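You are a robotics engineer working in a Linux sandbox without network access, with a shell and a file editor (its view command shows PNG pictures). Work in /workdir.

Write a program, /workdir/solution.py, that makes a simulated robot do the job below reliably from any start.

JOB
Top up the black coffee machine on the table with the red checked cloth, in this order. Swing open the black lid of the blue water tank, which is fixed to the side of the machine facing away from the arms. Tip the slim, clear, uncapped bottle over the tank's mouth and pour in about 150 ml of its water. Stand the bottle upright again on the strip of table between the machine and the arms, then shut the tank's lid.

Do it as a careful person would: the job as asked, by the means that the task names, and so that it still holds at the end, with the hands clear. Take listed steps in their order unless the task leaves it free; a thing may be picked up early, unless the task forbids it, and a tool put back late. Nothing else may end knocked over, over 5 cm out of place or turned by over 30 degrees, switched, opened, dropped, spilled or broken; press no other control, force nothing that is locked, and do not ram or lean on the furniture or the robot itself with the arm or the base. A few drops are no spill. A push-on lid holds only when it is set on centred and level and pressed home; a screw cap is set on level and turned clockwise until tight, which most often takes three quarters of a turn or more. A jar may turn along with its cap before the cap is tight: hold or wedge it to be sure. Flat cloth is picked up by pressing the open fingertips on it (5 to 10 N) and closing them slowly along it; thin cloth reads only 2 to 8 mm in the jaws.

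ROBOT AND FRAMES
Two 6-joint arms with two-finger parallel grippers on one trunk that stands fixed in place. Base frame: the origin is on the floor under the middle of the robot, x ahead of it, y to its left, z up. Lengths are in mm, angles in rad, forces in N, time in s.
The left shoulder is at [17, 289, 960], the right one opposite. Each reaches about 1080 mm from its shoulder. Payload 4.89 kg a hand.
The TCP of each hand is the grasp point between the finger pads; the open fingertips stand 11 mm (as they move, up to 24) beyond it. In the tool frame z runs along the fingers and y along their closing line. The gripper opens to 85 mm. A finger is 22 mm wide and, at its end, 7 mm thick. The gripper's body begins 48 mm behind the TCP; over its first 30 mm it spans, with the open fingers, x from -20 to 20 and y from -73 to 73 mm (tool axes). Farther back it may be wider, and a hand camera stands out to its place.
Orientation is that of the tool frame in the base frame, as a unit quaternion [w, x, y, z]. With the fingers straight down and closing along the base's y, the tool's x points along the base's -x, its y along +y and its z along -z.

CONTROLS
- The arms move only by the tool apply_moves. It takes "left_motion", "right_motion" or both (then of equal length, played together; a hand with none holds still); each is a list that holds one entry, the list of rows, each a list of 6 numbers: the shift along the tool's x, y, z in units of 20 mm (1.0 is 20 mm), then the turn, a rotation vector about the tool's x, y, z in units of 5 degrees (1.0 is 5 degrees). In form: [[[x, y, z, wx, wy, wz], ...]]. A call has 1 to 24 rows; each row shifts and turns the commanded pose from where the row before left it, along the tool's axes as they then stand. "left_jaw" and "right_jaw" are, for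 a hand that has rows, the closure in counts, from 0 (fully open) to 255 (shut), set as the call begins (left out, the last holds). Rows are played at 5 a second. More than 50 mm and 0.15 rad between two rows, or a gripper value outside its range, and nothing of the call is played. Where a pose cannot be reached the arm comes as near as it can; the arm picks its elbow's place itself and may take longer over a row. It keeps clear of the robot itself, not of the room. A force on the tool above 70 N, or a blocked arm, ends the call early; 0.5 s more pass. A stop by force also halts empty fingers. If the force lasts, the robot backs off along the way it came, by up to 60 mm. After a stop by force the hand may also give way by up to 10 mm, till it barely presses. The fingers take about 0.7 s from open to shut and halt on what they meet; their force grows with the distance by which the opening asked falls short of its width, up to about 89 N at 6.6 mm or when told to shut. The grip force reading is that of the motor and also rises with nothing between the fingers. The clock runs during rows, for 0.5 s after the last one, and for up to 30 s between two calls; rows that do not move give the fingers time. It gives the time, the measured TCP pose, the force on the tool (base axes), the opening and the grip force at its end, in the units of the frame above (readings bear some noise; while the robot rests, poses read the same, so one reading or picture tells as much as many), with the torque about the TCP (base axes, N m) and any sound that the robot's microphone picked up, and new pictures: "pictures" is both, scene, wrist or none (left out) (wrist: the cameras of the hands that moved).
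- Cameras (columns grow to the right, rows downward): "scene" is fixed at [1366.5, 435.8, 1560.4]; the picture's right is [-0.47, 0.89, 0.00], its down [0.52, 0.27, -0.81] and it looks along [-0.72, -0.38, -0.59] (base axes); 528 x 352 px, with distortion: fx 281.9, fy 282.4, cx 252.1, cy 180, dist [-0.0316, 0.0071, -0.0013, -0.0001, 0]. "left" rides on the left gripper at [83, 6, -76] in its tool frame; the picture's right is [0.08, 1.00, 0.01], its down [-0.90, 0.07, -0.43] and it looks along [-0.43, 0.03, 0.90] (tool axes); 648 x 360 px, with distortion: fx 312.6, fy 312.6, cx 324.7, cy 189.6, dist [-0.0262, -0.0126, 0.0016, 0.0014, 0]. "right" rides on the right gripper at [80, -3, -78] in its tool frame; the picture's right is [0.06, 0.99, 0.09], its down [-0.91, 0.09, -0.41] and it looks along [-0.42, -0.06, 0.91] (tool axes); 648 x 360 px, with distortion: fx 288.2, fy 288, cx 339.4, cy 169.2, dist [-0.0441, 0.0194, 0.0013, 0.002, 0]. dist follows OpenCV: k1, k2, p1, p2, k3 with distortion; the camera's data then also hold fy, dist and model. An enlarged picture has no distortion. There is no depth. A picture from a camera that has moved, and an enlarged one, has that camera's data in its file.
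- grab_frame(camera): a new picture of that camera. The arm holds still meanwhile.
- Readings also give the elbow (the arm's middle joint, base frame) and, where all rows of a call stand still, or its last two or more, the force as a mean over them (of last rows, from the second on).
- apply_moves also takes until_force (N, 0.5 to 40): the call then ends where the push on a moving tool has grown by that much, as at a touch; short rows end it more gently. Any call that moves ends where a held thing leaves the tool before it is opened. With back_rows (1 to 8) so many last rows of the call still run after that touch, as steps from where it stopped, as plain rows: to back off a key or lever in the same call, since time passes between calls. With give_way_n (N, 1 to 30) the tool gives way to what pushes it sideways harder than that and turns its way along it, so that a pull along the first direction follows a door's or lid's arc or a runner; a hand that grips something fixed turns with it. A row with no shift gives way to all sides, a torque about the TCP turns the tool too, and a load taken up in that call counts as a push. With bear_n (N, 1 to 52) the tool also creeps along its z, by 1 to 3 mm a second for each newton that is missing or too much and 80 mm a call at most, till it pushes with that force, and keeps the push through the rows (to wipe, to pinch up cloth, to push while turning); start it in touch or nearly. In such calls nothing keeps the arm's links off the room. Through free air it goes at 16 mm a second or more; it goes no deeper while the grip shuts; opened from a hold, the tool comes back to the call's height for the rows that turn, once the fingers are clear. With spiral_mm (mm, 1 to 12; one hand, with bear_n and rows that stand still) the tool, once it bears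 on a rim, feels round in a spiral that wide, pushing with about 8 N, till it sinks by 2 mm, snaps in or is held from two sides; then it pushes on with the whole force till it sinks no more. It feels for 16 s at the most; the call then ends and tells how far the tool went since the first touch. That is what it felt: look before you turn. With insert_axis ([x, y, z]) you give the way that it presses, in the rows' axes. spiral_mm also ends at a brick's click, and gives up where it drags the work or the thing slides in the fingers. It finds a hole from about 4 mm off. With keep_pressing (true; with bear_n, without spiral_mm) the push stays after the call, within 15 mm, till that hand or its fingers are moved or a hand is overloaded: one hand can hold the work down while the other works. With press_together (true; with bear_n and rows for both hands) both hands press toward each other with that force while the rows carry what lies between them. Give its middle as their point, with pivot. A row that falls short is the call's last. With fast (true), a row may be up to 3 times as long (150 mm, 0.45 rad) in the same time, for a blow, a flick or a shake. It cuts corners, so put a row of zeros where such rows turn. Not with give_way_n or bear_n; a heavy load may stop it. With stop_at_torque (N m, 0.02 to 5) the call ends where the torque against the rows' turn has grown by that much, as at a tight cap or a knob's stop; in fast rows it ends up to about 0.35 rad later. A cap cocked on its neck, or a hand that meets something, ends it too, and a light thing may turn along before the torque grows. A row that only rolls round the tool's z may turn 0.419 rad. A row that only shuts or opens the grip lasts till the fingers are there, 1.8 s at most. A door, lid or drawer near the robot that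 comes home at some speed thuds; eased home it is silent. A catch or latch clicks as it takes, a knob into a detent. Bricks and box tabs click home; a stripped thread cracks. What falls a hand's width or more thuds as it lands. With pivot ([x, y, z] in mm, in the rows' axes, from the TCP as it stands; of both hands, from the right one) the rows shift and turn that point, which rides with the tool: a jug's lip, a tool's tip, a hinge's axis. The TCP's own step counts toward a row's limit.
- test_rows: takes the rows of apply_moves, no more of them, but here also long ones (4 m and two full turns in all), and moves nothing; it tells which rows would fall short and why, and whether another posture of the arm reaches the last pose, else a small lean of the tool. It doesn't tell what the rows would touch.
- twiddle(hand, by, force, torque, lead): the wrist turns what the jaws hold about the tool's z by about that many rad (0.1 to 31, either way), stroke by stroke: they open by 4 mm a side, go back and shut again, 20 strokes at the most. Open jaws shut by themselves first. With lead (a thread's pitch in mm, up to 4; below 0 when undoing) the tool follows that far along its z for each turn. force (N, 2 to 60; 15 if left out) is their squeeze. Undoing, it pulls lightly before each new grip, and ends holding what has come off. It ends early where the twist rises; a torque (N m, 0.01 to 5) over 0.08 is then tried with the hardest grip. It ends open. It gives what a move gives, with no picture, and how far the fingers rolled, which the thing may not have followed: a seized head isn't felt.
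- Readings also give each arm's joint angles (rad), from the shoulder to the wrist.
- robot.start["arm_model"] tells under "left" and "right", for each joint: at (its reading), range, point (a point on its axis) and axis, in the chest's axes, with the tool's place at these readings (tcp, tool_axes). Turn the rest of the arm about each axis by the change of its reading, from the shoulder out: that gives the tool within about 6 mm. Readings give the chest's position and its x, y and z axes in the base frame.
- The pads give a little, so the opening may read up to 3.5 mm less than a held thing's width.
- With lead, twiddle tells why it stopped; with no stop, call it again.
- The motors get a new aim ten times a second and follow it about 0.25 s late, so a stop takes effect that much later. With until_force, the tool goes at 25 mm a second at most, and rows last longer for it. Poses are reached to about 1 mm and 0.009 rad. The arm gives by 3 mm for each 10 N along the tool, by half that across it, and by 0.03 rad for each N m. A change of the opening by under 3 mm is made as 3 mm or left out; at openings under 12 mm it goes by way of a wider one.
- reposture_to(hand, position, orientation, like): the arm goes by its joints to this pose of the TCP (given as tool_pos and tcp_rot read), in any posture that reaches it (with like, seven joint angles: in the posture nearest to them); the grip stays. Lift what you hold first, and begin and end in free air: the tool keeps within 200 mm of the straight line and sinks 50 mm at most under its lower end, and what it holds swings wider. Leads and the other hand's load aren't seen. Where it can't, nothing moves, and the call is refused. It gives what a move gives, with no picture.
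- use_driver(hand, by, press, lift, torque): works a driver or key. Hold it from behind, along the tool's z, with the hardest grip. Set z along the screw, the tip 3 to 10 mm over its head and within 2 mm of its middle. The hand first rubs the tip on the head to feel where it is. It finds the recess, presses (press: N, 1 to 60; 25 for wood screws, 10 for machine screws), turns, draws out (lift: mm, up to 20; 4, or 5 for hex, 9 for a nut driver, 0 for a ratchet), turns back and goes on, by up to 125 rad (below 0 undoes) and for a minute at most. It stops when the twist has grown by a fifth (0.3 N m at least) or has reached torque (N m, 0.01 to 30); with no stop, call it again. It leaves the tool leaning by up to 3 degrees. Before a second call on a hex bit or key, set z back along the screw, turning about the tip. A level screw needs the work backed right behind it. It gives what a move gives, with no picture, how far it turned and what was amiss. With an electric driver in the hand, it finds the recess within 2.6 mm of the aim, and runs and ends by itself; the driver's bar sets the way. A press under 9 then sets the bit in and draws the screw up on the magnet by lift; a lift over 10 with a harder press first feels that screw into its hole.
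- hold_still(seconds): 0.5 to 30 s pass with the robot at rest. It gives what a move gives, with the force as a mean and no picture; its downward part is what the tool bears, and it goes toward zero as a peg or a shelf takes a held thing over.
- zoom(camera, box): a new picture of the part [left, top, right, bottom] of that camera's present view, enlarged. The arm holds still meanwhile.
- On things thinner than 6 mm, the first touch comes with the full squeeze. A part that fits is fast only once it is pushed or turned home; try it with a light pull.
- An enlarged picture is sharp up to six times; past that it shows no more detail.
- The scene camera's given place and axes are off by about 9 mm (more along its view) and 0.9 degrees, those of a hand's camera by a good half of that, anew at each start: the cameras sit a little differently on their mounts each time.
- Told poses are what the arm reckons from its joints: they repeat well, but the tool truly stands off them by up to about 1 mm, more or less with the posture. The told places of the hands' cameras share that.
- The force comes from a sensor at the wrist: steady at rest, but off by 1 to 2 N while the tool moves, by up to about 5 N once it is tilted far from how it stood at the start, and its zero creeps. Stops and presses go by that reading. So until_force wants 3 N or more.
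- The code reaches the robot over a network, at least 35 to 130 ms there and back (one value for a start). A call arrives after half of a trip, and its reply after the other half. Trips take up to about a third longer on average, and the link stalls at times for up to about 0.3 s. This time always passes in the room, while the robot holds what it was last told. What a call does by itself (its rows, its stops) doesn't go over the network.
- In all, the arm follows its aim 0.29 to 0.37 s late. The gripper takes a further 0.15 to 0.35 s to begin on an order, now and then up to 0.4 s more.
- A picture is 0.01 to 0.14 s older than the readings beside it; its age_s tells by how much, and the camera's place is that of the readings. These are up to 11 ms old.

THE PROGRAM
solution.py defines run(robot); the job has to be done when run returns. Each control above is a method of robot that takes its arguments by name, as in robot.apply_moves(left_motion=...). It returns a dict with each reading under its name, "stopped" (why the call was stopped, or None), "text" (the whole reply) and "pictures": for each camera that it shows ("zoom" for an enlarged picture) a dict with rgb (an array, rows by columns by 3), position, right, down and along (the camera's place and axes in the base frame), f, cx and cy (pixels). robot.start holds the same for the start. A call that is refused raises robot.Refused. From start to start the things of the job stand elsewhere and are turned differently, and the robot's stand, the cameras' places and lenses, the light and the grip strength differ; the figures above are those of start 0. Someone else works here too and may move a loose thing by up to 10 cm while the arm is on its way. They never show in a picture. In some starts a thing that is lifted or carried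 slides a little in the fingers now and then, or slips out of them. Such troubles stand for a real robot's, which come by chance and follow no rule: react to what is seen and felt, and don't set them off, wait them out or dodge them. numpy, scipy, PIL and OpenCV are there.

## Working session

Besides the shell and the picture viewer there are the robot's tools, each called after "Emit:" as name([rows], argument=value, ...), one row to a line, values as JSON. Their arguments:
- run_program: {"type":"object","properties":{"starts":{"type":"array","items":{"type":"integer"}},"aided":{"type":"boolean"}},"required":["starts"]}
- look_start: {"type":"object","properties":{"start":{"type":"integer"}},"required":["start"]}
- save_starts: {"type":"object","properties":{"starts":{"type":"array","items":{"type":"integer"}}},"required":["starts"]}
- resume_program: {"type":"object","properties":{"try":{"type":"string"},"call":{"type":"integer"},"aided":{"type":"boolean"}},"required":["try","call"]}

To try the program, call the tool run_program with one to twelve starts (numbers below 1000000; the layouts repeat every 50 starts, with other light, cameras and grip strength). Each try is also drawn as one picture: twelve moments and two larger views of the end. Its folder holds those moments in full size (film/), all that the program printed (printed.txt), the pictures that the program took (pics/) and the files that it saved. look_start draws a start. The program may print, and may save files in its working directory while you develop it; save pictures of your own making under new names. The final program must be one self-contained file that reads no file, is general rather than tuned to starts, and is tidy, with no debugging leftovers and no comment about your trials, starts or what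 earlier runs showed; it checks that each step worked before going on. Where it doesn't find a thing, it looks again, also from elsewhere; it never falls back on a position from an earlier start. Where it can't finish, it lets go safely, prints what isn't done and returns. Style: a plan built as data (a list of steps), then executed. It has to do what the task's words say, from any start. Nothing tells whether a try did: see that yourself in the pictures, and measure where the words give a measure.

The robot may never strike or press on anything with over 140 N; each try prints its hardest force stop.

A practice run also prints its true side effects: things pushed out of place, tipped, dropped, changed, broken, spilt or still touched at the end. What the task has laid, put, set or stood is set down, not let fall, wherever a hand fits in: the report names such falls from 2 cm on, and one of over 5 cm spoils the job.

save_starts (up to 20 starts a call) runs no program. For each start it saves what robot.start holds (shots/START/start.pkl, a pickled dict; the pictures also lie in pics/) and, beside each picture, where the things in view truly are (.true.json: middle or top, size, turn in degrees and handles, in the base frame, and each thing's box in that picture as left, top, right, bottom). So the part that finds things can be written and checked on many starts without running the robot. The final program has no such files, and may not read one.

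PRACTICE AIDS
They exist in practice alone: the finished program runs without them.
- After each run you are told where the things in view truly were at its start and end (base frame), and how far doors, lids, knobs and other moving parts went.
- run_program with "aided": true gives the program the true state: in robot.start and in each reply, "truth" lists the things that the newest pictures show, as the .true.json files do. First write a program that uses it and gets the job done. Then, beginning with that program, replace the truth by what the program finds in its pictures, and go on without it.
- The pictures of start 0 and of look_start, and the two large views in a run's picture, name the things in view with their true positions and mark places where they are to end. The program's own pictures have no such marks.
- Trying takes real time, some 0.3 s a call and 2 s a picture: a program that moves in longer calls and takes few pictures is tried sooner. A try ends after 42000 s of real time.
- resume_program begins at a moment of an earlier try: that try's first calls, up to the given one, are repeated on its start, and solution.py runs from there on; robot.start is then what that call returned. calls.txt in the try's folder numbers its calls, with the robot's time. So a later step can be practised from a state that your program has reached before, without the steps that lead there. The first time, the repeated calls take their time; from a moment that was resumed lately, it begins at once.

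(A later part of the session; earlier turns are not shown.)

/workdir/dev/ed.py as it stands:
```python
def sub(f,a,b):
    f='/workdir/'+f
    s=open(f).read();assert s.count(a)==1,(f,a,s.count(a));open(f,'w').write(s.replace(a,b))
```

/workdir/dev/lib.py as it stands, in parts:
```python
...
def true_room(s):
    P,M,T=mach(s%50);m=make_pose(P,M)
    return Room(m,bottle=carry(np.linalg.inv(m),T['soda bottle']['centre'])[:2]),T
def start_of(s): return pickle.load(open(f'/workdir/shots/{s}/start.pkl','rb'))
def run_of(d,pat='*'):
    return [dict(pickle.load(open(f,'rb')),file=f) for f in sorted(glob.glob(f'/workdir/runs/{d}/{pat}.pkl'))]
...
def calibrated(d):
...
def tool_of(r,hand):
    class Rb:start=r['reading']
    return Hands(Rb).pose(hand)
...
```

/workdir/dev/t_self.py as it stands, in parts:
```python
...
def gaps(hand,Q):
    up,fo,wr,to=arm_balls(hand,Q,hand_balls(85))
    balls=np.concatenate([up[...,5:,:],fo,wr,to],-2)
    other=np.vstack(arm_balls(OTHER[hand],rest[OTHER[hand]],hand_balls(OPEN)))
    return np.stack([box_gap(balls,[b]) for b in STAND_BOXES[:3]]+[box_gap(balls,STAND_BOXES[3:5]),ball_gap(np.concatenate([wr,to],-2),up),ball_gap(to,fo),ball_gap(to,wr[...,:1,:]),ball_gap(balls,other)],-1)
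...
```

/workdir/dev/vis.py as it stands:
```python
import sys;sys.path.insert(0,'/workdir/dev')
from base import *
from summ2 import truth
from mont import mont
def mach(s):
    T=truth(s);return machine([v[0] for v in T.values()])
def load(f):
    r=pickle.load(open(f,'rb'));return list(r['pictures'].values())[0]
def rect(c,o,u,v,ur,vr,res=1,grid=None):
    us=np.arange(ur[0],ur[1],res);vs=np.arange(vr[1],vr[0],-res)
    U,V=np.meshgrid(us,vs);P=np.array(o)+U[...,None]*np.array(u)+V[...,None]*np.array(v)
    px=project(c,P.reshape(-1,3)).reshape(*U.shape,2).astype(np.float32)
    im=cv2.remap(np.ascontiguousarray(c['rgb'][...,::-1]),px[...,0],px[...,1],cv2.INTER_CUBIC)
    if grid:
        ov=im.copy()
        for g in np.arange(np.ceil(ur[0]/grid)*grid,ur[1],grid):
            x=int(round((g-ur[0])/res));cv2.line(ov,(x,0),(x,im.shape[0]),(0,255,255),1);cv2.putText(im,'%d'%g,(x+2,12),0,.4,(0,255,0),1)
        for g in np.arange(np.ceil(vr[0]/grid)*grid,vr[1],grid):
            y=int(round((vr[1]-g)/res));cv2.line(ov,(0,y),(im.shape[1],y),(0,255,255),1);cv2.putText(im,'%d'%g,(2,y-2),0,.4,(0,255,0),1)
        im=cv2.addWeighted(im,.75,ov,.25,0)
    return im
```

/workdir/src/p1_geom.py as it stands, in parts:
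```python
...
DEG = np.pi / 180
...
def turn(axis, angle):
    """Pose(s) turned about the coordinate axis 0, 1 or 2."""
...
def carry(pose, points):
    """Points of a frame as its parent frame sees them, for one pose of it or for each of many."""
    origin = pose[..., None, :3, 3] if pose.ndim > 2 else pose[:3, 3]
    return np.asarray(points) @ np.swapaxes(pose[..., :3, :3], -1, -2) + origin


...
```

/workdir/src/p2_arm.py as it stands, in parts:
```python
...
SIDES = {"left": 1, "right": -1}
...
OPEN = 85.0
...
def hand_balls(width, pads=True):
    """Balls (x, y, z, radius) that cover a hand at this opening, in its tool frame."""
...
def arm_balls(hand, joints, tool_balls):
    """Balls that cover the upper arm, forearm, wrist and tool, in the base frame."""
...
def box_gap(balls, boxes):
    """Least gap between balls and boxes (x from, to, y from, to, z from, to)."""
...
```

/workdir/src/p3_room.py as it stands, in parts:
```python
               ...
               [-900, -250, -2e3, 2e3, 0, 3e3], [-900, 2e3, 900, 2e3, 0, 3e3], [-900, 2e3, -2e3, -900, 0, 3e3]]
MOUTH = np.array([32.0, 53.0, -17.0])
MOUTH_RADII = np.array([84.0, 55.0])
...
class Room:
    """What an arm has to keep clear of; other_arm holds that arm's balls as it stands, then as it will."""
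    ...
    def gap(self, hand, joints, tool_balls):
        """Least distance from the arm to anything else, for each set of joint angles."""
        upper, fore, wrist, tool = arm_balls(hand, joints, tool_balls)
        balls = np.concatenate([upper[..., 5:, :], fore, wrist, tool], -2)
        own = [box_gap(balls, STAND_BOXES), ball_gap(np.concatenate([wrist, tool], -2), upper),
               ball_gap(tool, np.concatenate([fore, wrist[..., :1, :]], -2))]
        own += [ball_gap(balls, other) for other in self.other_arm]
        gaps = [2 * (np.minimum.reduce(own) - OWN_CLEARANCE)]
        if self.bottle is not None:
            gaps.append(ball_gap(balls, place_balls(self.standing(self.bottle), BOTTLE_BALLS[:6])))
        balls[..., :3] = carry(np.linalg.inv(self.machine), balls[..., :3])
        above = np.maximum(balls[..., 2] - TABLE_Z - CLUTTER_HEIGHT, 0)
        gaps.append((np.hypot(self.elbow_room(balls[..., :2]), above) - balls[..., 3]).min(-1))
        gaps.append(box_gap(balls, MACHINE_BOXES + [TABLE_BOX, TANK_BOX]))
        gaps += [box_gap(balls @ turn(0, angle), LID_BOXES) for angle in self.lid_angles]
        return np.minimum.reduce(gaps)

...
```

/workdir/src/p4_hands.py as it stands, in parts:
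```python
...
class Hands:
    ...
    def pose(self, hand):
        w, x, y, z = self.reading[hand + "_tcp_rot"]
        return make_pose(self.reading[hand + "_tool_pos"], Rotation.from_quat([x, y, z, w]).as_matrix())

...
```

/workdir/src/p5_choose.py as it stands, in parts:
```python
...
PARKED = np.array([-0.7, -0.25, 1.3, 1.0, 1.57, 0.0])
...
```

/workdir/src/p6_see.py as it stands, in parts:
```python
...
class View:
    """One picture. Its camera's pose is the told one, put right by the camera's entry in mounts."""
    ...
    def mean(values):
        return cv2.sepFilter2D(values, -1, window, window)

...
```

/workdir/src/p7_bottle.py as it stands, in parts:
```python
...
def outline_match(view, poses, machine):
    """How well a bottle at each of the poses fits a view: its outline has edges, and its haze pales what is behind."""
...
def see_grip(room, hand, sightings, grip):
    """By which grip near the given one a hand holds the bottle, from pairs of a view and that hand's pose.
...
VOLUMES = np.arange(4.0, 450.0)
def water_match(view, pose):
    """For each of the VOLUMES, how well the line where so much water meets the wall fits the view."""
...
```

```bash
cd /workdir && for d in runs/017_start*; do echo == $d; grep -h -E "WATER|lifted|empty|jaw" $d/printed.txt | sed -E 's/ +/ /g' | cut -c1-140; done; cat dev/t_grip.py dev/t_wat.py dev/show.py
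```

```text
== runs/017_start101
empty [-0.26 -0.21 3.63]
jaw 76.0 57.4 [-0.81 -0.25 3.7 ]
lifted [-0.23 -0.95 -0.91]
jaw 85.2 0.0 [ 1.56 -0.88 4.46]
empty [-2.44 -3.56 4.38]
jaw 79.2 57.3 [-2.44 -3.8 5.15]
lifted [-2.4 -3.67 -0.25]
WATER [251. 287.] [0.13 0.32] expected 0 fill [270. 287.] poured 0.0 tilt 0.0 extra 0.0
WATER [184. 220.] [0.15 0.37] expected 60 fill [270. 287.] poured 68.0 tilt 89.2 extra 0.0
WATER [130. 156.] [0.13 0.28] expected 128 fill [270. 287.] poured 133.0 tilt 92.9 extra -0.4
WATER [119. 138.] [0.12 0.26] expected 150 fill [270. 287.] poured 150.0 tilt 95.3 extra -0.8
jaw 85.2 0.1 [-2.74 -4.19 4.99]
empty [-1.26 0.11 1.67]
jaw 78.0 51.4 [-2.2 0.7 3.97]
jaw 85.2 0.1 [-1.77 1.1 0.15]
empty [-1.88 1.2 0.77]
jaw 76.0 57.7 [-1.92 1.01 1.07]
lifted [-1.83 1.38 -1.92]
jaw 85.2 0.0 [-1.1 0.27 2.19]
== runs/017_start103
empty [ 0.49 -0.92 -1.22]
jaw 78.9 36.9 [-0.46 1.13 1.07]
lifted [ 0.9 -0.71 -4.82]
WATER [261. 267.] [0.21 0.16] expected 0 fill [261. 266.] poured 0.0 tilt 0.0 extra 0.0
WATER [191. 202.] [0.17 0.19] expected 60 fill [261. 266.] poured 69.0 tilt 89.9 extra 0.0
WATER [132. 143.] [0.14 0.18] expected 129 fill [261. 266.] poured 128.0 tilt 93.8 extra -0.6
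WATER [114. 120.] [0.12 0.16] expected 149 fill [261. 266.] poured 147.0 tilt 95.7 extra -0.5
jaw 85.2 0.1 [ 1.07 -1.41 -0.83]
== runs/017_start105
jaw 85.3 0.1 [-1.02 0.14 2.44]
empty [0.22 0.94 2.96]
jaw 79.2 74.7 [0.02 0.38 3.51]
lifted [-0.86 -0.65 -0.75]
WATER [220. 249.] [0.18 0.18] expected 0 fill [230. 249.] poured 0.0 tilt 0.0 extra 0.0
WATER [145. 166.] [0.17 0.18] expected 60 fill [230. 249.] poured 83.0 tilt 91.2 extra 0.0
WATER [103. 121.] [0.1 0.15] expected 136 fill [230. 249.] poured 128.0 tilt 95.7 extra -1.5
WATER [85. 97.] [0.15 0.12] expected 149 fill [230. 249.] poured 148.0 tilt 97.3 extra -0.9
jaw 85.3 0.0 [-1.09 0.75 2.14]
empty [-0.18 1.42 3.23]
jaw 78.8 69.9 [0.05 2.05 3.35]
lifted [-0.79 0.63 0.41]
jaw 85.3 0.0 [-0.39 0.88 3.81]
== runs/017_start106
empty [-0.51 1.65 0.37]
jaw 79.6 94.3 [-0.79 1.23 1.26]
lifted [-0.4 1.17 -2.66]
WATER [219. 224.] [0.16 0.22] expected 0 fill [219. 224.] poured 0.0 tilt 0.0 extra 0.0
WATER [149. 147.] [0.18 0.19] expected 60 fill [219. 224.] poured 73.0 tilt 92.2 extra 0.0
WATER [81. 80.] [0.18 0.18] expected 133 fill [219. 224.] poured 142.0 tilt 96.8 extra -0.9
WATER [73. 77.] [0.18 0.16] expected 150 fill [219. 224.] poured 147.0 tilt 97.4 extra -1.6
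jaw 85.3 0.0 [0.07 1.09 0.77]
== runs/017_start108
empty [ 0.7 -0.96 1.76]
jaw 79.6 50.1 [ 0.65 -1.04 2.49]
lifted [ 0.2 -1.6 -1.87]
WATER [242. 247.] [0.17 0.18] expected 0 fill [242. 247.] poured 0.0 tilt 0.0 extra 0.0
WATER [162. 174.] [0.16 0.14] expected 60 fill [242. 247.] poured 74.0 tilt 90.9 extra 0.0
WATER [ 98. 108.] [0.15 0.2 ] expected 133 fill [242. 247.] poured 140.0 tilt 95.2 extra -0.9
WATER [ 88. 100.] [0.12 0.2 ] expected 150 fill [242. 247.] poured 148.0 tilt 96.2 extra -1.4
jaw 85.2 0.1 [ 0.19 -1.58 2.51]
== runs/017_start110
empty [-1.34 1.25 -0.3 ]
jaw 76.0 92.5 [-1.34 1.9 0.13]
lifted [-1.34 1.37 -4.68]
WATER [276. 281.] [0.17 0.16] expected 0 fill [276. 281.] poured 0.0 tilt 0.0 extra 0.0
WATER [272. 272.] [0.18 0.16] expected 0 fill [276. 281.] poured 5.0 tilt 0.0 extra 0.0
WATER [203. 200.] [0.18 0.17] expected 65 fill [276. 281.] poured 76.0 tilt 89.5 extra 0.0
WATER [153. 147.] [0.16 0.18] expected 134 fill [276. 281.] poured 128.0 tilt 93.1 extra -0.6
WATER [128. 123.] [0.13 0.2 ] expected 149 fill [276. 281.] poured 155.0 tilt 94.7 extra -0.2
jaw 85.1 0.0 [-0.9 0.64 -0.58]
== runs/017_start111
empty [0.49 3.51 1.36]
jaw 79.2 77.3 [-0.78 4.32 1.32]
lifted [-0.28 3.24 -2.6 ]
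WATER [224. 244.] [0.11 0.11] expected 0 fill [234. 244.] poured 0.0 tilt 0.0 extra 0.0
WATER [156. 173.] [0.13 0.05] expected 60 fill [234. 244.] poured 75.0 tilt 91.2 extra 0.0
WATER [104. 109.] [0.11 0.08] expected 134 fill [234. 244.] poured 133.0 tilt 95.6 extra -1.0
WATER [101. 97.] [0.12 0.09] expected 150 fill [234. 244.] poured 145.0 tilt 98.0 extra -0.9
jaw 85.3 0.1 [-0.24 3.51 1.67]
== runs/017_start112
empty [-0.2 3.16 2.65]
jaw 79.6 49.5 [-0.47 3.79 2.96]
lifted [-0.44 2.92 -1.01]
WATER [252. 244.] [0.14 0.45] expected 0 fill [251. 244.] poured 0.0 tilt 0.0 extra 0.0
WATER [200. 190.] [0.13 0.41] expected 60 fill [251. 244.] poured 53.0 tilt 90.8 extra 0.0
WATER [143. 127.] [0.11 0.36] expected 113 fill [251. 244.] poured 116.0 tilt 93.8 extra 0.5
WATER [109. 94.] [0.09 0.31] expected 146 fill [251. 244.] poured 149.0 tilt 96.5 extra 0.3
jaw 85.3 0.1 [-1.17 2.43 2.97]
== runs/017_start113
empty [-0.96 -2.16 -3.56]
jaw 79.5 70.5 [ 1.57 -1.57 -1.73]
lifted [ 0.72 -3.53 -8.68]
jaw 85.3 0.0 [ 0.31 -3.56 -4.65]
empty [-3.74 6.01 1.85]
jaw 78.3 67.3 [-3.78 6.46 3.75]
lifted [-2.87 7.03 -3.58]
WATER [270. 276.] [0.21 0.08] expected 0 fill [270. 276.] poured 0.0 tilt 0.0 extra 0.0
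WATER [205. 449.] [0.16 0.02] expected 60 fill [270. 276.] poured 66.0 tilt 89.5 extra 0.0
WATER [138. 136.] [0.18 0.02] expected 126 fill [270. 276.] poured 133.0 tilt 93.1 extra -0.3
WATER [122. 125.] [0.18 0.03] expected 150 fill [270. 276.] poured 149.0 tilt 95.7 extra -0.8
jaw 85.3 0.1 [-1.57 5.57 -0.01]
== runs/017_start114
empty [-1.98 1.36 2.36]
jaw 79.2 46.5 [-1.4 0.11 2.67]
lifted [-0.45 0.13 -2.3 ]
WATER [244. 242.] [0.06 0.08] expected 0 fill [244. 242.] poured 0.0 tilt 0.0 extra 0.0
WATER [285. 185.] [0.09 0.09] expected 60 fill [244. 242.] poured 61.0 tilt 91.0 extra 0.0
WATER [109. 114.] [0.14 0.09] expected 121 fill [244. 242.] poured 131.0 tilt 94.6 extra -0.1
WATER [88. 94.] [0.17 0.07] expected 150 fill [244. 242.] poured 154.0 tilt 97.4 extra -0.8
jaw 85.2 0.0 [-0.18 0.48 1.82]
== runs/017_start118
empty [-1.74 0.4 1.88]
jaw 77.2 52.8 [1.05 0.5 3.5 ]
lifted [-1.05 -0.25 -2.26]
WATER [260. 265.] [0.26 0.25] expected 0 fill [260. 265.] poured 0.0 tilt 0.0 extra 0.0
WATER [177. 190.] [0.19 0.24] expected 60 fill [260. 265.] poured 78.0 tilt 89.9 extra 0.0
WATER [138. 147.] [0.19 0.27] expected 134 fill [260. 265.] poured 120.0 tilt 94.1 extra -1.1
WATER [109. 113.] [0.17 0.25] expected 147 fill [260. 265.] poured 152.0 tilt 95.8 extra -0.1
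jaw 85.3 0.0 [0.1 0.62 2.58]
== runs/017_start125
empty [ 0.99 -0.14 0.32]
jaw 79.5 57.7 [0.05 0.37 0.54]
lifted [ 0.95 -0.62 -3.76]
jaw 85.2 0.1 [ 1. -0.64 0.35]
empty [ 1.76 -0.51 -1.57]
jaw 77.5 50.3 [ 2.49 -1.12 1.03]
jaw 85.2 0.0 [ 0.85 0.17 -1.3 ]
empty [ 1.64 -0.29 -1.37]
jaw 77.5 51.2 [ 2.04 -0.68 -0.59]
lifted [ 1.72 -0.23 -5.19]
WATER [270. 237.] [0.2 0.13] expected 0 fill [255. 239.] poured 0.0 tilt 0.0 extra 0.0
WATER [214. 178.] [0.19 0.14] expected 60 fill [255. 239.] poured 60.0 tilt 90.8 extra 0.0
WATER [146. 113.] [0.17 0.21] expected 120 fill [255. 239.] poured 122.0 tilt 94.3 extra 0.0
WATER [120. 87.] [0.16 0.22] expected 148 fill [255. 239.] poured 150.0 tilt 96.7 extra -0.1
jaw 85.2 0.0 [ 1.21 0.19 -1.22]
empty [ 1.26 -1.14 -0.6 ]
jaw 79.5 58.0 [ 1.81 -0.82 -0.3 ]
lifted [ 1.17 -1.61 -2.83]
jaw 85.2 0.0 [ 1.13 -1.44 -0.16]
from lib import *
def err(g,G):
    o=[]
    for r in G:
        B=tool_of(r,r['hand'])@np.linalg.inv(g);b=r['truth']['soda bottle'];o.append(np.r_[carry(np.linalg.inv(B),b['centre'])-[0,0,97.5],b['tilt']-np.arccos(B[2,2])/DEG])
    return np.mean(o,0)
for d in sys.argv[1:]:
    R,m,mounts=calibrated(d);room=Room(m);R=[r for r in R if r['tag']=='pour'];g=R[0]['grip0']
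    for k in range(0,len(R),4):
      G=R[k:k+4];S=[(View(r['camera'],r['picture'],mounts),tool_of(r,r['hand'])) for r in G]
      for slid in(0,1,1):
        u=RNG.uniform(-1,1,3)*[12,18,9*DEG]*slid;g0=shift(*g[:3,3])@shift(u[0],0,u[1])@turn(1,u[2])@shift(*-g[:3,3])@g
        t=time.time();me,g1,P=see_grip(room,G[0]['hand'],S,g0)
        if not slid:g=g1
        W=np.array([water_match(s[0],p) for s,p in zip(S,P)]);C=ndimage.gaussian_filter1d(W[:2]+W[2:],2)/2
        print(d,k,slid,'%.2f'%me,'err',err(g1,G),VOLUMES[W.argmax(1)],VOLUMES[C.argmax(1)],C.max(1),'%.0fs'%(time.time()-t),flush=True)
from lib import *
ims=[]
def peaks(sc):
    k=sc.argmax();return '%3.0f %.2f/%.2f'%(VOLUMES[k],sc[k],sc[np.abs(VOLUMES-VOLUMES[k])>20].max())
for d in ['015_start7','015_start9']:
    R,m,mounts=calibrated(d);room=Room(m);acc=[]
    V=[View(r['camera'],r['picture'],mounts) for r in R if r['tag'] in('start','survey')]
    t=time.time();me,b=spot_bottle(room,V,MAP_MIDDLE[:2,3],250);print(me,b-true_room(int(d.split('start')[1]))[0].bottle,time.time()-t)
    c=map_clutter(V,m,b);ims.append(np.dstack([c*3,c*3,(c==0)*255]))
    for r in R:
        v=View(r['camera'],r['picture'],mounts)
        if r['tag'] in('survey','far','near','at'):
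            print(r['file'][-22:],peaks(water_match(v,room.standing(b if r['file'][-17:-14]<'03' else carry(np.linalg.inv(m),r['truth']['soda bottle']['centre'])))))
        if r['tag']=='level':
            class Rb:start=r['reading']
            acc.append(water_match(v,Hands(Rb).pose(r['camera'])@np.linalg.inv(r['grip'])))
            if len(acc)==3:print([peaks(a) for a in acc],peaks(np.mean(acc,0)));acc=[]
tile(ims,2,'/workdir/pics/a.png',3)
import sys,pickle,cv2,numpy as np
def tile(ims,cols,out,sc=1):
    H=max(i.shape[0] for i in ims);W=max(i.shape[1] for i in ims)
    ims=[np.pad(i,((0,H-i.shape[0]),(0,W-i.shape[1]),(0,0))) for i in ims];ims+=[ims[0]*0]*(-len(ims)%cols)
    im=np.vstack([np.hstack(ims[i:i+cols]) for i in range(0,len(ims),cols)]).clip(0,255).astype(np.uint8)
    cv2.imwrite(out,cv2.resize(im,None,fx=sc,fy=sc,interpolation=cv2.INTER_AREA if sc<1 else cv2.INTER_CUBIC))
if __name__=='__main__':
    ims=[]
    for f in sys.argv[4:]:
        im=pickle.load(open(f,'rb'))['picture']['rgb'][...,::-1].copy();cv2.putText(im,'/'.join(f.split('/')[-2:])[:-4],(2,14),0,.5,(0,255,0),1);ims.append(im)
    tile(ims,int(sys.argv[2]),sys.argv[1],float(sys.argv[3]))
```

```bash
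cd /workdir/dev && export OMP_NUM_THREADS=1 OPENBLAS_NUM_THREADS=1 && cat > t_weight.py <<'E'
from lib import *
A=[]
for d in sorted(glob.glob('../runs/'+sys.argv[1]+'*')):
    R=run_of(d[8:],'*gauge*');R=[r for r in R]
    if not R:continue
    h=R[0]['hand'];F=np.array([r['reading'][h+'_mean force'] for r in R]).reshape(-1,6,3);t=np.array([r['reading']['t'] for r in R]).reshape(-1,6)
    print(d[8:],'t',(t.mean(1)-t.mean(1)[0]).round(),'dFz',(F.mean(1)-F.mean(1)[0])[:,2]/.00981,'dFxy',(F.mean(1)[-1]-F.mean(1)[0])[:2]/.00981,'sd',(F-F[0])[1:,:,2].std(1).mean()/.00981);A.append((F.mean(1)[-1]-F.mean(1)[0])/.00981)
print(np.mean(A,0),np.std(A,0))
print({k:v for k,v in R[0]['reading'].items() if k!='text'});print(R[0]['truth']['soda bottle'])
E
python t_weight.py 017
```

```text
017_start101 t [ 0. 26. 52. 76.] dFz [  0.   100.07 193.51 142.88] dFxy [ 44.51 -35.  ] sd 46.81262434065047
017_start103 t [ 0. 25. 50. 73.] dFz [  0.    56.41 129.12 142.71] dFxy [ 21.92 -47.74] sd 13.396872558464224
017_start105 t [ 0. 24. 49. 72.] dFz [  0.    79.   148.49 141.18] dFxy [30.41 -6.46] sd 15.082673377871428
017_start106 t [ 0. 25. 51. 74.] dFz [  0.    97.18 164.29 176.18] dFxy [ 28.03 -13.76] sd 26.62151899273797
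017_start108 t [ 0. 24. 49. 71.] dFz [  0.    50.63 146.62 148.66] dFxy [-11.89   6.12] sd 37.915757641228026
017_start110 t [ 0. 27. 51. 75. 98.] dFz [  0.   -27.86  77.98  89.19 153.58] dFxy [ 41.96 -28.71] sd 28.52496221368972
017_start111 t [ 0. 27. 53. 77.] dFz [  0.    74.58 120.12 149.  ] dFxy [-7.65 33.81] sd 22.766274039191813
017_start112 t [ 0. 26. 53. 78.] dFz [  0.    57.25 109.92 170.57] dFxy [-12.23  -7.48] sd 24.01590685781697
017_start113 t [ 0. 25. 50. 73.] dFz [  0.    33.13 146.96 142.54] dFxy [ 8.49 14.1 ] sd 41.81297654050365
017_start114 t [ 0. 25. 50. 73.] dFz [  0.    26.33 108.05 109.58] dFxy [28.37 27.18] sd 13.75108066998891
017_start118 t [ 0. 24. 48. 72.] dFz [  0.    81.55  88.85 117.06] dFxy [ 11.55 -29.56] sd 36.42383137263399
017_start125 t [ 0. 27. 55. 80.] dFz [  0.    69.66 117.91 162.59] dFxy [-3.74 -6.46] sd 37.03005954491921
[ 14.98  -7.83 146.38] [19.61 24.   18.44]
{'stopped': None, 't': 424.8, 'left_tool_pos': [724.0, 125.4, 1275.1], 'left_tcp_rot': [0.533, 0.768, 0.342, -0.093], 'left_force': [0.4, 0.1, 0.0], 'left_mean force': [0.48, 0.06, 0.13], 'left_moment': [0.05, -0.01, 0.01], 'left_width': 85.2, 'left_gripper_force': 0.0, 'left_joint angles': [-0.087, 0.274, 0.0, 1.363, 1.972, 0.454, -2.182], 'left_elbow': [175.2, 423.0, 1368.9], 'right_tool_pos': [740.4, -161.0, 1170.9], 'right_tcp_rot': [-0.034, 0.496, 0.694, 0.52], 'right_force': [0.2, -0.2, -3.0], 'right_mean force': [-0.01, -0.37, -3.02], 'right_moment': [-0.08, 0.14, 0.02], 'right_width': 76.8, 'right_gripper_force': 56.9, 'right_joint angles': [-0.103, 0.283, 0.0, 1.686, 2.67, 0.642, 1.499], 'right_elbow': [177.9, -425.2, 1368.1], 'chest position': [0.1, 0.1, 960.0], 'chest axes': [[1.0, 0.0, -0.0001], [0.0, 1.0, 0.0], [0.0001, 0.0, 1.0]], 'stops so far': 1}
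{'name': 'soda bottle', 'centre': [746.0, -164.0, 1165.0], 'size': [80.0, 76.0, 195.0], 'yaw': -31.0, 'tilt': 45, 'foot_top_z': [1066.0, 1264.0]}
```

```bash
cd /workdir/dev && export OMP_NUM_THREADS=1 OPENBLAS_NUM_THREADS=1 && cat > t_gauge.py <<'E'
from lib import *
import os
def gauges(d,force=False):
    f=f'/workdir/runs/{d}/gauges.pk'
    if os.path.exists(f) and not force:return pickle.load(open(f,'rb'))
    R,m,mounts=calibrated(d);room=Room(m);R=[r for r in R if r['tag']=='gauge'];out=[]
    for k in range(0,len(R),6):
        G=R[k:k+6];S=[(View(r['camera'],r['picture'],mounts),tool_of(r,r['hand'])) for r in G]
        me,g1,P=see_grip(room,G[0]['hand'],S,G[0]['grip'])
        W=np.array([water_match(s[0],p) for s,p in zip(S,P)])
        out.append(dict(me=me,grip=g1,P=P,W=W,eye=(np.linalg.inv(P[3])@S[3][0].pose)[:3,3],dirz=S[3][0].pose[2,2],each=[outline_match(s[0],p[None],m)[0] for s,p in zip(S,P)]))
    pickle.dump(out,open(f,'wb'));return out
def peaks(sc):
    sc=ndimage.gaussian_filter1d(sc,5);k=sc.argmax();loc=(sc==ndimage.maximum_filter1d(sc,9))&(np.abs(VOLUMES-VOLUMES[k])>15);j=np.where(loc,sc,-9).argmax()
    return '%3.0f %.2f/%3.0f %.2f'%(VOLUMES[k],sc[k],VOLUMES[j],sc[j])
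if __name__=='__main__':
  for d in sys.argv[1:]:
    d=d.split('runs/')[-1]
    for g in gauges(d):
        W=g['W'].reshape(3,2,-1).mean(0);e=g['eye']-[0,0,97]
        print(d[-3:],'bear %4.0f slant %3.0f dist %3.0f down %3.0f'%(np.arctan2(e[1],e[0])/DEG,np.arctan2(np.hypot(*e[:2]),e[2])/DEG,np.linalg.norm(e),-np.arcsin(g['dirz'])/DEG),np.reshape(g['each'],(3,2)).mean(0),peaks(W[0]),'|',peaks(W[1]),flush=True)
E
(python t_gauge.py ../runs/017_start10* ../runs/017_start110 > /tmp/a.txt &  python t_gauge.py ../runs/017_start11[1-9] ../runs/017_start125 > /tmp/b.txt; wait); cat /tmp/a.txt /tmp/b.txt
```

```text
101 bear   24 slant  62 dist 430 down  -2 [0.11 0.43] 250 0.12/323 -0.00 | 287 0.31/344 0.10
101 bear   24 slant  62 dist 433 down  -2 [0.12 0.46] 197 0.15/  4 -0.01 | 219 0.38/143 0.09
101 bear   24 slant  62 dist 432 down  -2 [0.11 0.47] 130 0.12/370 0.00 | 156 0.29/228 0.07
101 bear   25 slant  61 dist 434 down  -2 [0.08 0.44] 117 0.12/367 0.01 | 138 0.27/206 0.05
103 bear   65 slant  90 dist 338 down  30 [0.31 0.56] 261 0.21/200 0.04 | 269 0.17/218 0.05
103 bear   66 slant  90 dist 339 down  30 [0.29 0.55] 189 0.17/260 0.04 | 202 0.19/273 0.06
103 bear   65 slant  90 dist 337 down  30 [0.27 0.54] 130 0.13/159 0.03 | 141 0.18/ 97 0.09
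103 bear   65 slant  90 dist 339 down  30 [0.28 0.56] 116 0.14/146 0.04 | 121 0.17/ 82 0.12
105 bear   37 slant  62 dist 489 down  33 [0.08 0.33] 235 0.21/336 0.01 | 246 0.15/362 0.03
105 bear   37 slant  62 dist 489 down  33 [0.11 0.4 ] 135 0.14/423 0.00 | 169 0.18/270 0.02
105 bear   37 slant  63 dist 487 down  33 [0.11 0.42] 104 0.11/ 80 0.08 | 121 0.15/ 99 0.10
105 bear   36 slant  63 dist 489 down  33 [0.11 0.42]  85 0.14/400 -0.00 |  97 0.12/ 76 0.09
106 bear  -18 slant  66 dist 678 down   6 [0.27 0.54] 219 0.16/272 0.00 | 223 0.22/328 0.08
106 bear  -18 slant  66 dist 678 down   6 [0.28 0.53] 150 0.18/292 0.01 | 147 0.18/272 0.11
106 bear  -18 slant  65 dist 677 down   6 [0.29 0.51]  82 0.19/150 0.02 |  79 0.17/198 0.08
106 bear  -18 slant  68 dist 677 down   6 [0.26 0.56]  73 0.17/274 0.01 |  78 0.15/118 0.08
108 bear    1 slant  62 dist 446 down   5 [0.15 0.5 ] 239 0.17/449 -0.02 | 244 0.18/128 0.04
108 bear    1 slant  62 dist 446 down   5 [0.13 0.51] 164 0.16/  4 -0.02 | 175 0.14/264 0.03
108 bear    1 slant  62 dist 446 down   5 [0.15 0.51]  98 0.14/161 -0.01 | 109 0.20/251 0.02
108 bear    1 slant  62 dist 446 down   5 [0.13 0.48]  90 0.13/160 -0.01 |  98 0.20/252 0.01
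110 bear   24 slant  67 dist 612 down   9 [0.26 0.56] 275 0.17/ 64 0.02 | 283 0.15/154 0.01
110 bear   29 slant  60 dist 547 down  13 [0.26 0.48] 273 0.18/ 86 0.01 | 273 0.17/ 99 0.03
110 bear   28 slant  62 dist 548 down  13 [0.25 0.5 ] 203 0.18/257 0.02 | 199 0.17/ 91 0.03
110 bear   28 slant  62 dist 549 down  13 [0.24 0.5 ] 153 0.16/224 0.03 | 147 0.18/196 0.03
110 bear   28 slant  62 dist 548 down  13 [0.25 0.47] 129 0.14/174 0.03 | 123 0.20/211 0.02
111 bear   -0 slant  59 dist 521 down   4 [0.06 0.58] 245 0.16/335 -0.00 | 246 0.12/285 0.05
111 bear   -0 slant  61 dist 520 down   4 [0.09 0.49] 153 0.14/449 -0.01 | 169 0.05/237 0.03
111 bear    0 slant  62 dist 520 down   4 [0.07 0.49] 102 0.12/449 -0.00 | 110 0.08/ 23 0.03
111 bear   -0 slant  65 dist 526 down   4 [0.05 0.44] 100 0.13/404 -0.00 |  97 0.08/ 26 0.02
112 bear  -19 slant  61 dist 535 down  -4 [0.08 0.65] 255 0.14/421 0.01 | 244 0.45/275 0.12
112 bear  -18 slant  63 dist 533 down  -4 [0.08 0.59] 199 0.13/424 0.01 | 190 0.41/142 0.11
112 bear  -18 slant  64 dist 533 down  -4 [0.09 0.62] 140 0.11/424 0.01 | 125 0.36/175 0.09
112 bear  -18 slant  63 dist 532 down  -4 [0.06 0.59] 111 0.08/146 0.01 |  93 0.31/ 53 0.06
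113 bear  138 slant  70 dist 360 down -15 [0.27 0.2 ] 272 0.22/245 0.08 | 276 0.07/367 0.03
113 bear  139 slant  69 dist 360 down -15 [0.28 0.16] 204 0.16/ 95 0.03 | 449 0.02/203 0.02
113 bear  139 slant  69 dist 361 down -15 [0.28 0.18] 137 0.18/174 0.02 | 138 0.02/442 0.02
113 bear  139 slant  69 dist 361 down -15 [0.27 0.17] 123 0.19/177 0.02 | 124 0.03/449 0.02
114 bear -142 slant  75 dist 548 down -29 [0.32 0.22] 243 0.06/377 0.04 | 240 0.08/413 0.01
114 bear -142 slant  75 dist 545 down -29 [0.31 0.18] 285 0.09/178 0.06 | 185 0.10/107 0.04
114 bear -142 slant  76 dist 546 down -29 [0.27 0.21] 109 0.14/214 0.07 | 115 0.09/ 51 0.06
114 bear -142 slant  76 dist 546 down -29 [0.27 0.19]  88 0.18/285 0.07 |  91 0.05/ 41 0.04
118 bear  -11 slant  62 dist 470 down   1 [0.17 0.63] 256 0.24/449 0.01 | 262 0.26/168 0.03
118 bear  -12 slant  61 dist 472 down   1 [0.15 0.62] 184 0.22/449 0.02 | 192 0.25/260 0.08
118 bear  -12 slant  62 dist 474 down   1 [0.1 0.6] 139 0.19/414 0.01 | 147 0.27/239 0.06
118 bear  -12 slant  63 dist 473 down   1 [0.12 0.59] 109 0.17/441 0.01 | 113 0.24/193 0.06
125 bear  -15 slant  64 dist 422 down  11 [0.09 0.52] 267 0.19/449 -0.01 | 245 0.15/140 0.04
125 bear  -15 slant  71 dist 420 down  11 [0.06 0.47] 212 0.21/159 0.07 | 177 0.14/258 0.04
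125 bear  -15 slant  65 dist 422 down  11 [0.05 0.49] 150 0.17/108 0.10 | 112 0.21/253 0.04
125 bear  -15 slant  66 dist 421 down  11 [0.04 0.51] 120 0.16/ 86 0.12 |  87 0.22/249 0.06
```

```bash
cd /workdir && grep -h -E "stop|Could not" runs/017_start{101,105,125,114}/printed.txt | sed -E 's/ +/ /g' | cut -c1-200; grep -l "no room" runs/017*/printed.txt; tail -5 runs/017_start114/calls.txt | cut -c1-300; grep -n "until_force" runs/017_start114/calls.txt | cut -c1-250 | tail -5; grep -h -- "^--" runs/017_start1{14,13}/printed.txt
```

```text
 stop 23.2 stopped in row 21 (left hand): the arm was blocked (forearm on something outside); the commanded pose is now the measured one
Could not find the machine and the bottle: the left arm did not get through: stopped in row 21 (left hand): the arm was blocked (forearm on something outside); the commanded pose is now the measured o
 stop 166.2 stopped in row 17 (right hand): the force on the tool changed by as much as was asked; the commanded pose now lies on the row's line, as far along as the tool got
 stop 236.5 stopped in row 8 (left hand): the force on the tool changed by as much as was asked; the commanded pose now lies on the row's line, as far along as the tool got
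 stop 458.7 stopped in row 20 (right hand): the arm was blocked (forearm on something outside); the commanded pose is now the measured one
Could not stand the bottle on the strip: the bottle did not meet the table at the expected height.
 stop 477.1 stopped in row 24 (right hand): the force on the tool changed by as much as was asked; the commanded pose now lies on the row's line, as far along as the tool got
Could not stand the bottle on the strip: the left hand has no room at the bottle's place.
 stop 549.0 stopped in row 14 (left hand): the held thing left the tool; the commanded pose is now the measured one
Could not stand the bottle on the strip: the bottle did not stay in the hand.
 stop 643.0 stopped in row 11 (left hand): the force on the tool changed by as much as was asked; the commanded pose now lies on the row's line, as far along as the tool got
 stop 174.7 stopped in row 15 (right hand): the force on the tool changed by as much as was asked; the commanded pose now lies on the row's line, as far along as the tool got
 stop 211.6 stopped in row 11 (left hand): the force on the tool changed by as much as was asked; the commanded pose now lies on the row's line, as far along as the tool got
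Could not pick up the bottle: something is in the way at the bottle.
 stop 385.3 stopped in row 10 (left hand): the force on the tool changed by as much as was asked; the commanded pose now lies on the row's line, as far along as the tool got
 stop 449.7 stopped in row 11 (left hand): the force on the tool changed by as much as was asked; the commanded pose now lies on the row's line, as far along as the tool got
 stop 44.4 stopped in row 15 (left hand): the arm was blocked (upper arm on something outside); the commanded pose is now the measured one
Could not find the machine and the bottle: the left arm did not get through: stopped in row 15 (left hand): the arm was blocked (upper arm on something outside); the commanded pose is now the measured
 stop 207.0 stopped in row 6 (right hand): the force on the tool changed by as much as was asked; the commanded pose now lies on the row's line, as far along as the tool got
 stop 284.1 stopped in row 11 (left hand): the force on the tool changed by as much as was asked; the commanded pose now lies on the row's line, as far along as the tool got
 stop 339.1 stopped in row 12 (right hand): the held thing left the tool; the commanded pose is now the measured one
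Could not pick up the bottle: the bottle did not stay in the hand.
 stop 564.8 stopped in row 9 (right hand): the force on the tool changed by as much as was asked; the commanded pose now lies on the row's line, as far along as the tool got
 stop 636.6 stopped in row 11 (left hand): the force on the tool changed by as much as was asked; the commanded pose now lies on the row's line, as far along as the tool got
 stop 143.7 stopped in row 17 (left hand): the force on the tool changed by as much as was asked; the commanded pose now lies on the row's line, as far along as the tool got
 stop 351.6 stopped in row 12 (left hand): the force on the tool changed by as much as was asked; the commanded pose now lies on the row's line, as far along as the tool got
runs/017_start101/printed.txt
307 411.1 s hold_still
308 411.2 s test_rows
309 413.3 s apply_moves
310 413.4 s test_rows
311 417.8 s apply_moves
-- find the machine and the bottle True 152 76.4
-- open the tank's lid True 167 153.2
-- pick up the bottle True 88 196.1
-- pour 150 ml into the tank True 1953 310.1
-- stand the bottle on the strip True 147 358.7
-- shut the tank's lid True 158 413.3
-- move the hands clear True 11 417.8
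-- find the machine and the bottle True 163 78.9
-- open the tank's lid True 201 165.0
-- pick up the bottle True 293 296.4
-- pour 150 ml into the tank True 2239 421.8
-- stand the bottle on the strip True 158 476.0
-- shut the tank's lid True 133 526.6
-- move the hands clear True 10 530.9
```

```bash
cd /workdir && for d in runs/017_start*; do echo -n "${d: -3}: "; grep -h -E "survey|find_bottle|sees_bottle" $d/printed.txt | sed -E 's/ +/ /g; s/^[0-9]+ //; s/_bottle//; s/\] \[[^]]*\] err/]/' | tr '\n' ';' | cut -c1-900; echo; done
```

```text
101: survey [0.21 0.3 0.43 0.07 0.07 0.29 0.03 0.26] [-3.48 1.25] ;find [0.46] [0.9 4.26] ;find [0.41 0.36] [ 0.12 -0.15] ;sees [0.5] [0.14 1.51] ;sees [0.46] [0.27 1.77] ;sees [0.6] [1.47 0.67] MOVED [-20.47 -11.83];find [0.51] [3.06 0.05] ;find [0.48 0.51] [3.59 0.25] ;find [0.44] [-2.44 -1.83] ;find [0.38 0.49] [-2.87 -1.82] ;sees [0.47] [-1.33 -1.18] ;sees [0.55] [-0.42 -0.07] ;sees [0.3] [-1.48 -1.55] ;find [0.22] [2.68 0.31] ;find [0.21 0.47] [ 2.28 -0.36] ;find [0.46] [-5.6 -3.59] ;find [0.36 0.51] [-3.86 -0.42] ;sees [0.4] [2.63 1.1 ] ;sees [0.35] [-0.02 -2.55] ;find [0.39] [-2.72 -2.19] ;find [0.37 0.41] [-0.07 -0.08] ;find [0.47] [-3.13 -3.58] ;find [0.4 0.5] [-0.37 -0.42] ;sees [0.37] [1.59 0.73] ;sees [0.42] [0.39 0.59] ;sees [0.26] [0.36 0.08] ;

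103: survey [0.34 0. 0.4 0. 0.42 0.64 0.35 0.52] [ 1.33 -0.04] ;find [0.42] [-0.78 -0.76] ;find [0.41 0.67] [-0.37 -1.02] ;sees [0.55] [-3.05 0.15] ;sees [0.63] [-2.6 0.31] ;sees [0.5] [-1.78 -0.52] ;

105: survey [0.32 0.2 0.12 0.56 0.2 0.44 0.29 0.41] [ 3.01 -1.8 ] ;find [0.58] [ 3.33 -2.14] ;find [0.57 0.56] [ 3.57 -2.11] ;sees [0.7] [0.79 0.93] ;sees [0.59] [-0.83 1.36] ;find [0.62] [ 3.11 -2.12] ;find [0.6 0.78] [ 2.2 -1.66] ;sees [0.7] [0.09 0.92] ;sees [0.65] [-0.39 1.29] ;sees [0.63] [-0.78 3.67] MOVED [-38.46 22.99];find [0.55] [ 2.13 -2.37] ;find [0.55 0.59] [ 2.35 -2.3 ] ;find [0.57] [ 2.84 -2.14] ;find [0.55 0.41] [ 2.16 -0.44] ;sees [0.63] [1.39 0.01] ;sees [0.6] [0.11 0.51] ;sees [0.72] [-1.09 1.42] ;

106: survey [0.38 0.36 0.31 0.51 0.39 0.12 0.43 0.31] [-0.96 -0.83] ;find [0.43] [-2.15 0.42] ;find [0.4 0.48] [-1.34 0.91] ;sees [0.33] [-3.44 1.26] ;sees [0.29] [-3.65 0.65] ;sees [0.25] [-1.46 0.28] ;

108: survey [0.33 0.39 0.07 0.39 0.37 0.2 0.51 0.32] [2.44 0.53] ;find [0.45] [ 4.33 -0.82] ;find [0.43 0.52] [ 3.92 -1.27] ;sees [0.41] [ 2.3 -0.35] ;sees [0.5] [0.48 0.42] ;sees [0.53] [ 0.09 -0.1 ] ;

110: survey [0.38 0.53 0.39 0.24 0.35 0.17 0.21 0.11] [-3.02 1.02] ;find [0.44] [ 2.24 -0.86] ;find [0.42 0.65] [0.6 0.07] ;sees [0.56] [4.93 2.05] ;sees [0.53] [0.17 0.38] ;sees [0.46] [-2.44 0.96] ;

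111: survey [0.24 0.23 0.22 0.36 0.27 0.32 0.13 0.24] [-1.12 0.02] ;find [0.4] [ 1.95 -0.83] ;find [0.4 0.68] [ 1.49 -0.67] ;sees [0.57] [-0.05 1.59] ;sees [0.66] [0.02 1.37] ;sees [0.6] [-0.43 2.67] ;

112: survey [0.3 0.41 0.3 0.17 0.37 0.37 0.38 0.4 ] [0.98 0.03] ;find [0.62] [ 3.49 -2.04] ;find [0.59 0.43] [ 2.19 -0.9 ] ;sees [0.61] [0.38 0.06] ;sees [0.6] [0.26 0.03] ;sees [0.56] [1.14 0.19] ;

113: survey [0.41 0.34 0.29 0.35 0.39 0.44 0.23 0. ] [-1.01 0.36] ;find [0.42] [-1.02 2.8 ] ;find [0.38 0.34] [-3.06 4.04] ;sees [0.48] [-0.77 2.39] ;sees [0.38] [0.29 2.57] ;sees [0.61] [-0.3 2.1] ;find [0.53] [-1.21 -2.83] ;find [0.47 0.44] [-1.94 -1.94] ;sees [0.44] [-2.17 -3.14] ;sees [0.5] [-1.9 -0.82] ;sees [0.36] [-3.45 -0.15] ;

114: survey [0.2 0.45 0.4 0.33 0.3 0.52 0.37 0.25] [ 1.09 -0.04] ;find [0.71] [ 1.96 -1.03] ;find [0.7 0.58] [ 3.99 -1.86] ;sees [0.69] [-2.8 2.16] ;sees [0.67] [-1.25 1.05] ;sees [0.6] [ 3.63 -3.48] ;

118: survey [0.43 0.25 0.55 0.35 0.22 0.24 0.1 0.28] [0.32 2.64] ;find [0.6] [ 0.2 -0.73] ;find [0.59 0.67] [ 0.26 -0.43] ;sees [0.68] [-0.17 -0.05] ;sees [0.72] [ 0.58 -0.03] ;sees [0.61] [-1.74 0.54] ;

125: survey [0.32 0.49 0.68 0.11 0.22 0.13 0.2 0.33] [ 0.86 -0.23] ;find [0.73] [1.56 1. ] ;find [0.71 0.54] [0.78 1.24] ;sees [0.81] [-1.7 -2.48] ;sees [0.75] [-2.45 -2.52] ;sees [0.56] [3.13 3.02] ;find [0.66] [ 0.03 -2.65] ;find [0.65 0.72] [ 0.34 -1.55] ;sees [0.59] [ 0.81 -0.6 ] ;sees [0.55] [ 0.66 -0.07] ;find [0.82] [ 1.31 -2.26] ;find [0.81 0.93] [ 1.27 -2.78] ;sees [0.63] [0.78 0.33] ;sees [0.73] [ 0.39 -0.02] ;sees [0.65] [0.54 0.23] ;find [0.74] [3.66 1.15] ;find [0.72 0.68] [2.93 0.74] ;sees [0.74] [-2.84 -0.66] ;sees [0.69] [-2.75 -0.49] ;sees [0.73] [-2. -0.39] ;
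```

```bash
cd /workdir && rm -rf src_bak2 && cp -r src src_bak2 && cd dev && cat > /tmp/e1.py <<'E'
import sys;sys.path.insert(0,'/workdir/dev')
from ed import sub
sub('src/p3_room.py','''MOUTH = np.array([32.0''','''VAN = turn(2, 53 * DEG)
VAN_BOXES = [
    [-4000, -595, -2700, -735, -1100, 1500],   # body of the van beside the table
    [-600, -40, -1200, -985, -500, 1500],      # its open rear door
    [-4000, -845, -750, -550, 170, 420],       # ledge of its hatch
    [-4000, -1400, -750, 0, 640, 1500],        # awning
]
MOUTH = np.array([32.0''')
sub('src/p3_room.py','''        gaps += [box_gap(balls @ turn(0, angle)''','''        gaps.append(box_gap(balls @ VAN, VAN_BOXES) - 10)
        gaps += [box_gap(balls @ turn(0, angle)''')
E
python /tmp/e1.py; cat > t_park.py <<'E'
from lib import *
for s in range(30):
    room,T=true_room(s);st=start_of(s if s else 0) if glob.glob(f'/workdir/shots/{s}') else None
    o=[]
    for hand in SIDES:
        q0=np.delete(st[hand+'_joint angles'],2) if st else PARKED
        Q=np.vstack([q0,PARKED+np.outer([0,.2,.4,.6],np.eye(6)[0])])
        b=np.concatenate(arm_balls(hand,Q,hand_balls(OPEN)),-2)[:,5:];b[...,:3]=carry(np.linalg.inv(room.machine),b[...,:3])
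        o+=[q0,box_gap(b@VAN,VAN_BOXES).round(),room.gap(hand,Q,hand_balls(OPEN)).round()[:2]]
    print(s,*o)
E
export OMP_NUM_THREADS=1 OPENBLAS_NUM_THREADS=1; python t_park.py
```

```text
0 [ 0.32 -0.21  1.21  0.99  1.57  0.32] [1182. 1266. 1238. 1220. 1209.] [136. 127.] [ 0.48 -0.07  1.2   1.13  1.57  0.48] [892. 729. 744. 771. 818.] [136. 127.]
1 [ 0.09 -0.25  1.4   1.15  1.57  0.09] [ 94. 140. 127. 117. 112.] [ 84. 127.] [0.56 0.05 1.02 1.07 1.57 0.56] [360. 369. 346. 332. 328.] [136. 127.]
2 [ 0.29 -0.26  1.28  1.02  1.57  0.29] [1137. 1232. 1203. 1185. 1158.] [136. 127.] [ 0.52 -0.06  1.29  1.23  1.57  0.52] [825. 670. 675. 703. 751.] [136. 127.]
3 [ 0.28 -0.27  1.28  1.01  1.57  0.28] [1166. 1218. 1195. 1177. 1173.] [136. 127.] [0.56 0.06 0.99 1.05 1.57 0.56] [887. 720. 750. 771. 812.] [136. 127.]
4 [ 0.53 -0.04  1.26  1.23  1.57  0.53] [244. 280. 277. 259. 231.] [126. 127.] [ 0.32 -0.23  1.25  1.02  1.57  0.32] [194. 270. 250. 230. 212.] [136. 127.]
5 [ 0.47 -0.12  1.32  1.2   1.57  0.47] [314. 364. 360. 346. 318.] [102. 127.] [ 0.14 -0.21  1.4   1.18  1.57  0.14] [238. 303. 282. 262. 244.] [ 67. 127.]
6 [ 0.53 -0.04  1.22  1.19  1.57  0.53] [148. 187. 179. 158. 131.] [136. 127.] [ 0.29 -0.28  1.35  1.06  1.57  0.29] [ 98. 194. 173. 154. 136.] [ 88. 127.]
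7 [ 0.48 -0.04  1.09  1.05  1.57  0.48] [234. 273. 263. 236. 212.] [136. 127.] [ 0.43 -0.14  1.27  1.13  1.57  0.43] [137. 192. 174. 153. 134.] [127. 127.]
8 [ 0.44 -0.15  1.36  1.2   1.57  0.44] [268. 327. 324. 306. 278.] [115. 127.] [ 0.14 -0.21  1.4   1.19  1.57  0.14] [176. 244. 222. 202. 183.] [104. 127.]
9 [ 0.08 -0.26  1.4   1.15  1.57  0.08] [1190. 1297. 1268. 1250. 1224.] [136. 127.] [ 0.52 -0.04  1.23  1.19  1.57  0.52] [895. 717. 746. 774. 822.] [136. 127.]
10 [ 0.28 -0.24  1.21  0.96  1.57  0.28] [222. 297. 291. 283. 258.] [136. 127.] [ 0.48 -0.1   1.29  1.19  1.57  0.48] [124. 168. 147. 127. 107.] [108. 127.]
11 [ 0.38 -0.21  1.39  1.18  1.57  0.38] [212. 280. 271. 244. 220.] [136. 127.] [ 0.41 -0.14  1.23  1.08  1.57  0.41] [143. 199. 182. 161. 142.] [133. 127.]
12 [ 0.34 -0.18  1.16  0.98  1.57  0.34] [252. 316. 305. 278. 254.] [136. 127.] [ 0.41 -0.17  1.36  1.18  1.57  0.41] [123. 185. 177. 156. 136.] [113. 127.]
13 [ 0.5  -0.08  1.3   1.22  1.57  0.5 ] [36. 33. 44. 32. 23.] [26. 23.] [ 0.34 -0.24  1.33  1.1   1.57  0.34] [310. 318. 296. 282. 280.] [136. 127.]
14 [ 0.15 -0.19  1.36  1.17  1.57  0.15] [1040. 1118. 1117. 1124. 1128.] [136. 127.] [ 0.48 -0.09  1.28  1.19  1.57  0.48] [503. 366. 411. 455. 497.] [136. 127.]
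15 [ 0.36 -0.23  1.38  1.15  1.57  0.36] [267. 341. 333. 308. 283.] [136. 127.] [ 0.44 -0.14  1.31  1.17  1.57  0.44] [171. 226. 211. 190. 171.] [120. 127.]
16 [ 0.39 -0.2   1.36  1.16  1.57  0.39] [295. 361. 340. 313. 293.] [136. 127.] [ 0.33 -0.2   1.2   1.    1.57  0.33] [110. 175. 169. 162. 143.] [100. 127.]
17 [0.61 0.15 0.86 1.   1.57 0.61] [234. 249. 237. 208. 186.] [136. 127.] [-0.13 -0.38  1.39  1.01  1.57 -0.13] [103. 205. 199. 178. 150.] [ 93. 127.]
18 [ 0.43 -0.17  1.37  1.2   1.57  0.43] [251. 312. 307. 284. 258.] [134. 127.] [ 0.16 -0.2   1.4   1.2   1.57  0.15] [145. 211. 190. 169. 150.] [113. 127.]
19 [ 0.17 -0.19  1.4   1.21  1.57  0.17] [676. 731. 724. 700. 679.] [136. 127.] [ 0.48 -0.06  1.15  1.09  1.57  0.48] [ 73.  88. 117. 110.  91.] [63. 78.]
20 [ 0.38 -0.15  1.16  1.01  1.57  0.38] [1071. 1222. 1219. 1224. 1209.] [136. 127.] [ 0.45 -0.14  1.34  1.2   1.57  0.45] [586. 447. 500. 561. 590.] [136. 127.]
21 [ 0.41 -0.18  1.35  1.18  1.57  0.41] [177. 242. 238. 225. 196.] [136. 127.] [ 0.32 -0.26  1.35  1.09  1.57  0.32] [112. 203. 182. 162. 144.] [102. 127.]
22 [0.57 0.06 1.02 1.08 1.57 0.57] [273. 285. 281. 268. 239.] [136. 127.] [ 0.27 -0.25  1.2   0.95  1.57  0.27] [188. 270. 250. 230. 212.] [136. 127.]
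23 [ 0.35 -0.25  1.42  1.17  1.57  0.35] [225. 306. 301. 293. 268.] [122. 127.] [ 0.36 -0.23  1.41  1.18  1.57  0.36] [131. 219. 198. 177. 159.] [106. 127.]
24 [ 0.35 -0.17  1.17  1.    1.57  0.35] [1165. 1280. 1248. 1230. 1215.] [136. 127.] [ 0.46 -0.12  1.31  1.19  1.57  0.46] [874. 708. 718. 751. 802.] [136. 127.]
25 [ 0.39 -0.2   1.39  1.18  1.57  0.39] [ 51. 110.  89.  69.  51.] [ 41. 100.] [ 0.39 -0.21  1.39  1.18  1.57  0.39] [274. 342. 335. 309. 285.] [136. 127.]
26 [ 0.33 -0.27  1.41  1.14  1.57  0.33] [211. 298. 291. 285. 261.] [128. 127.] [ 0.46 -0.12  1.29  1.17  1.57  0.46] [158. 204. 183. 163. 144.] [101. 127.]
27 [ 0.32 -0.19  1.16  0.96  1.57  0.32] [1200. 1303. 1269. 1251. 1236.] [136. 127.] [ 0.45 -0.13  1.31  1.18  1.57  0.45] [885. 710. 724. 760. 814.] [136. 127.]
28 [ 0.36 -0.2   1.25  1.06  1.57  0.36] [1026. 1136. 1133. 1138. 1151.] [136. 127.] [ 0.4  -0.13  1.18  1.04  1.57  0.4 ] [517. 409. 455. 500. 531.] [136. 127.]
29 [ 0.43 -0.17  1.38  1.21  1.57  0.43] [237. 298. 288. 262. 238.] [136. 127.] [ 0.38 -0.23  1.42  1.2   1.57  0.38] [110. 199. 179. 158. 139.] [100. 127.]
```

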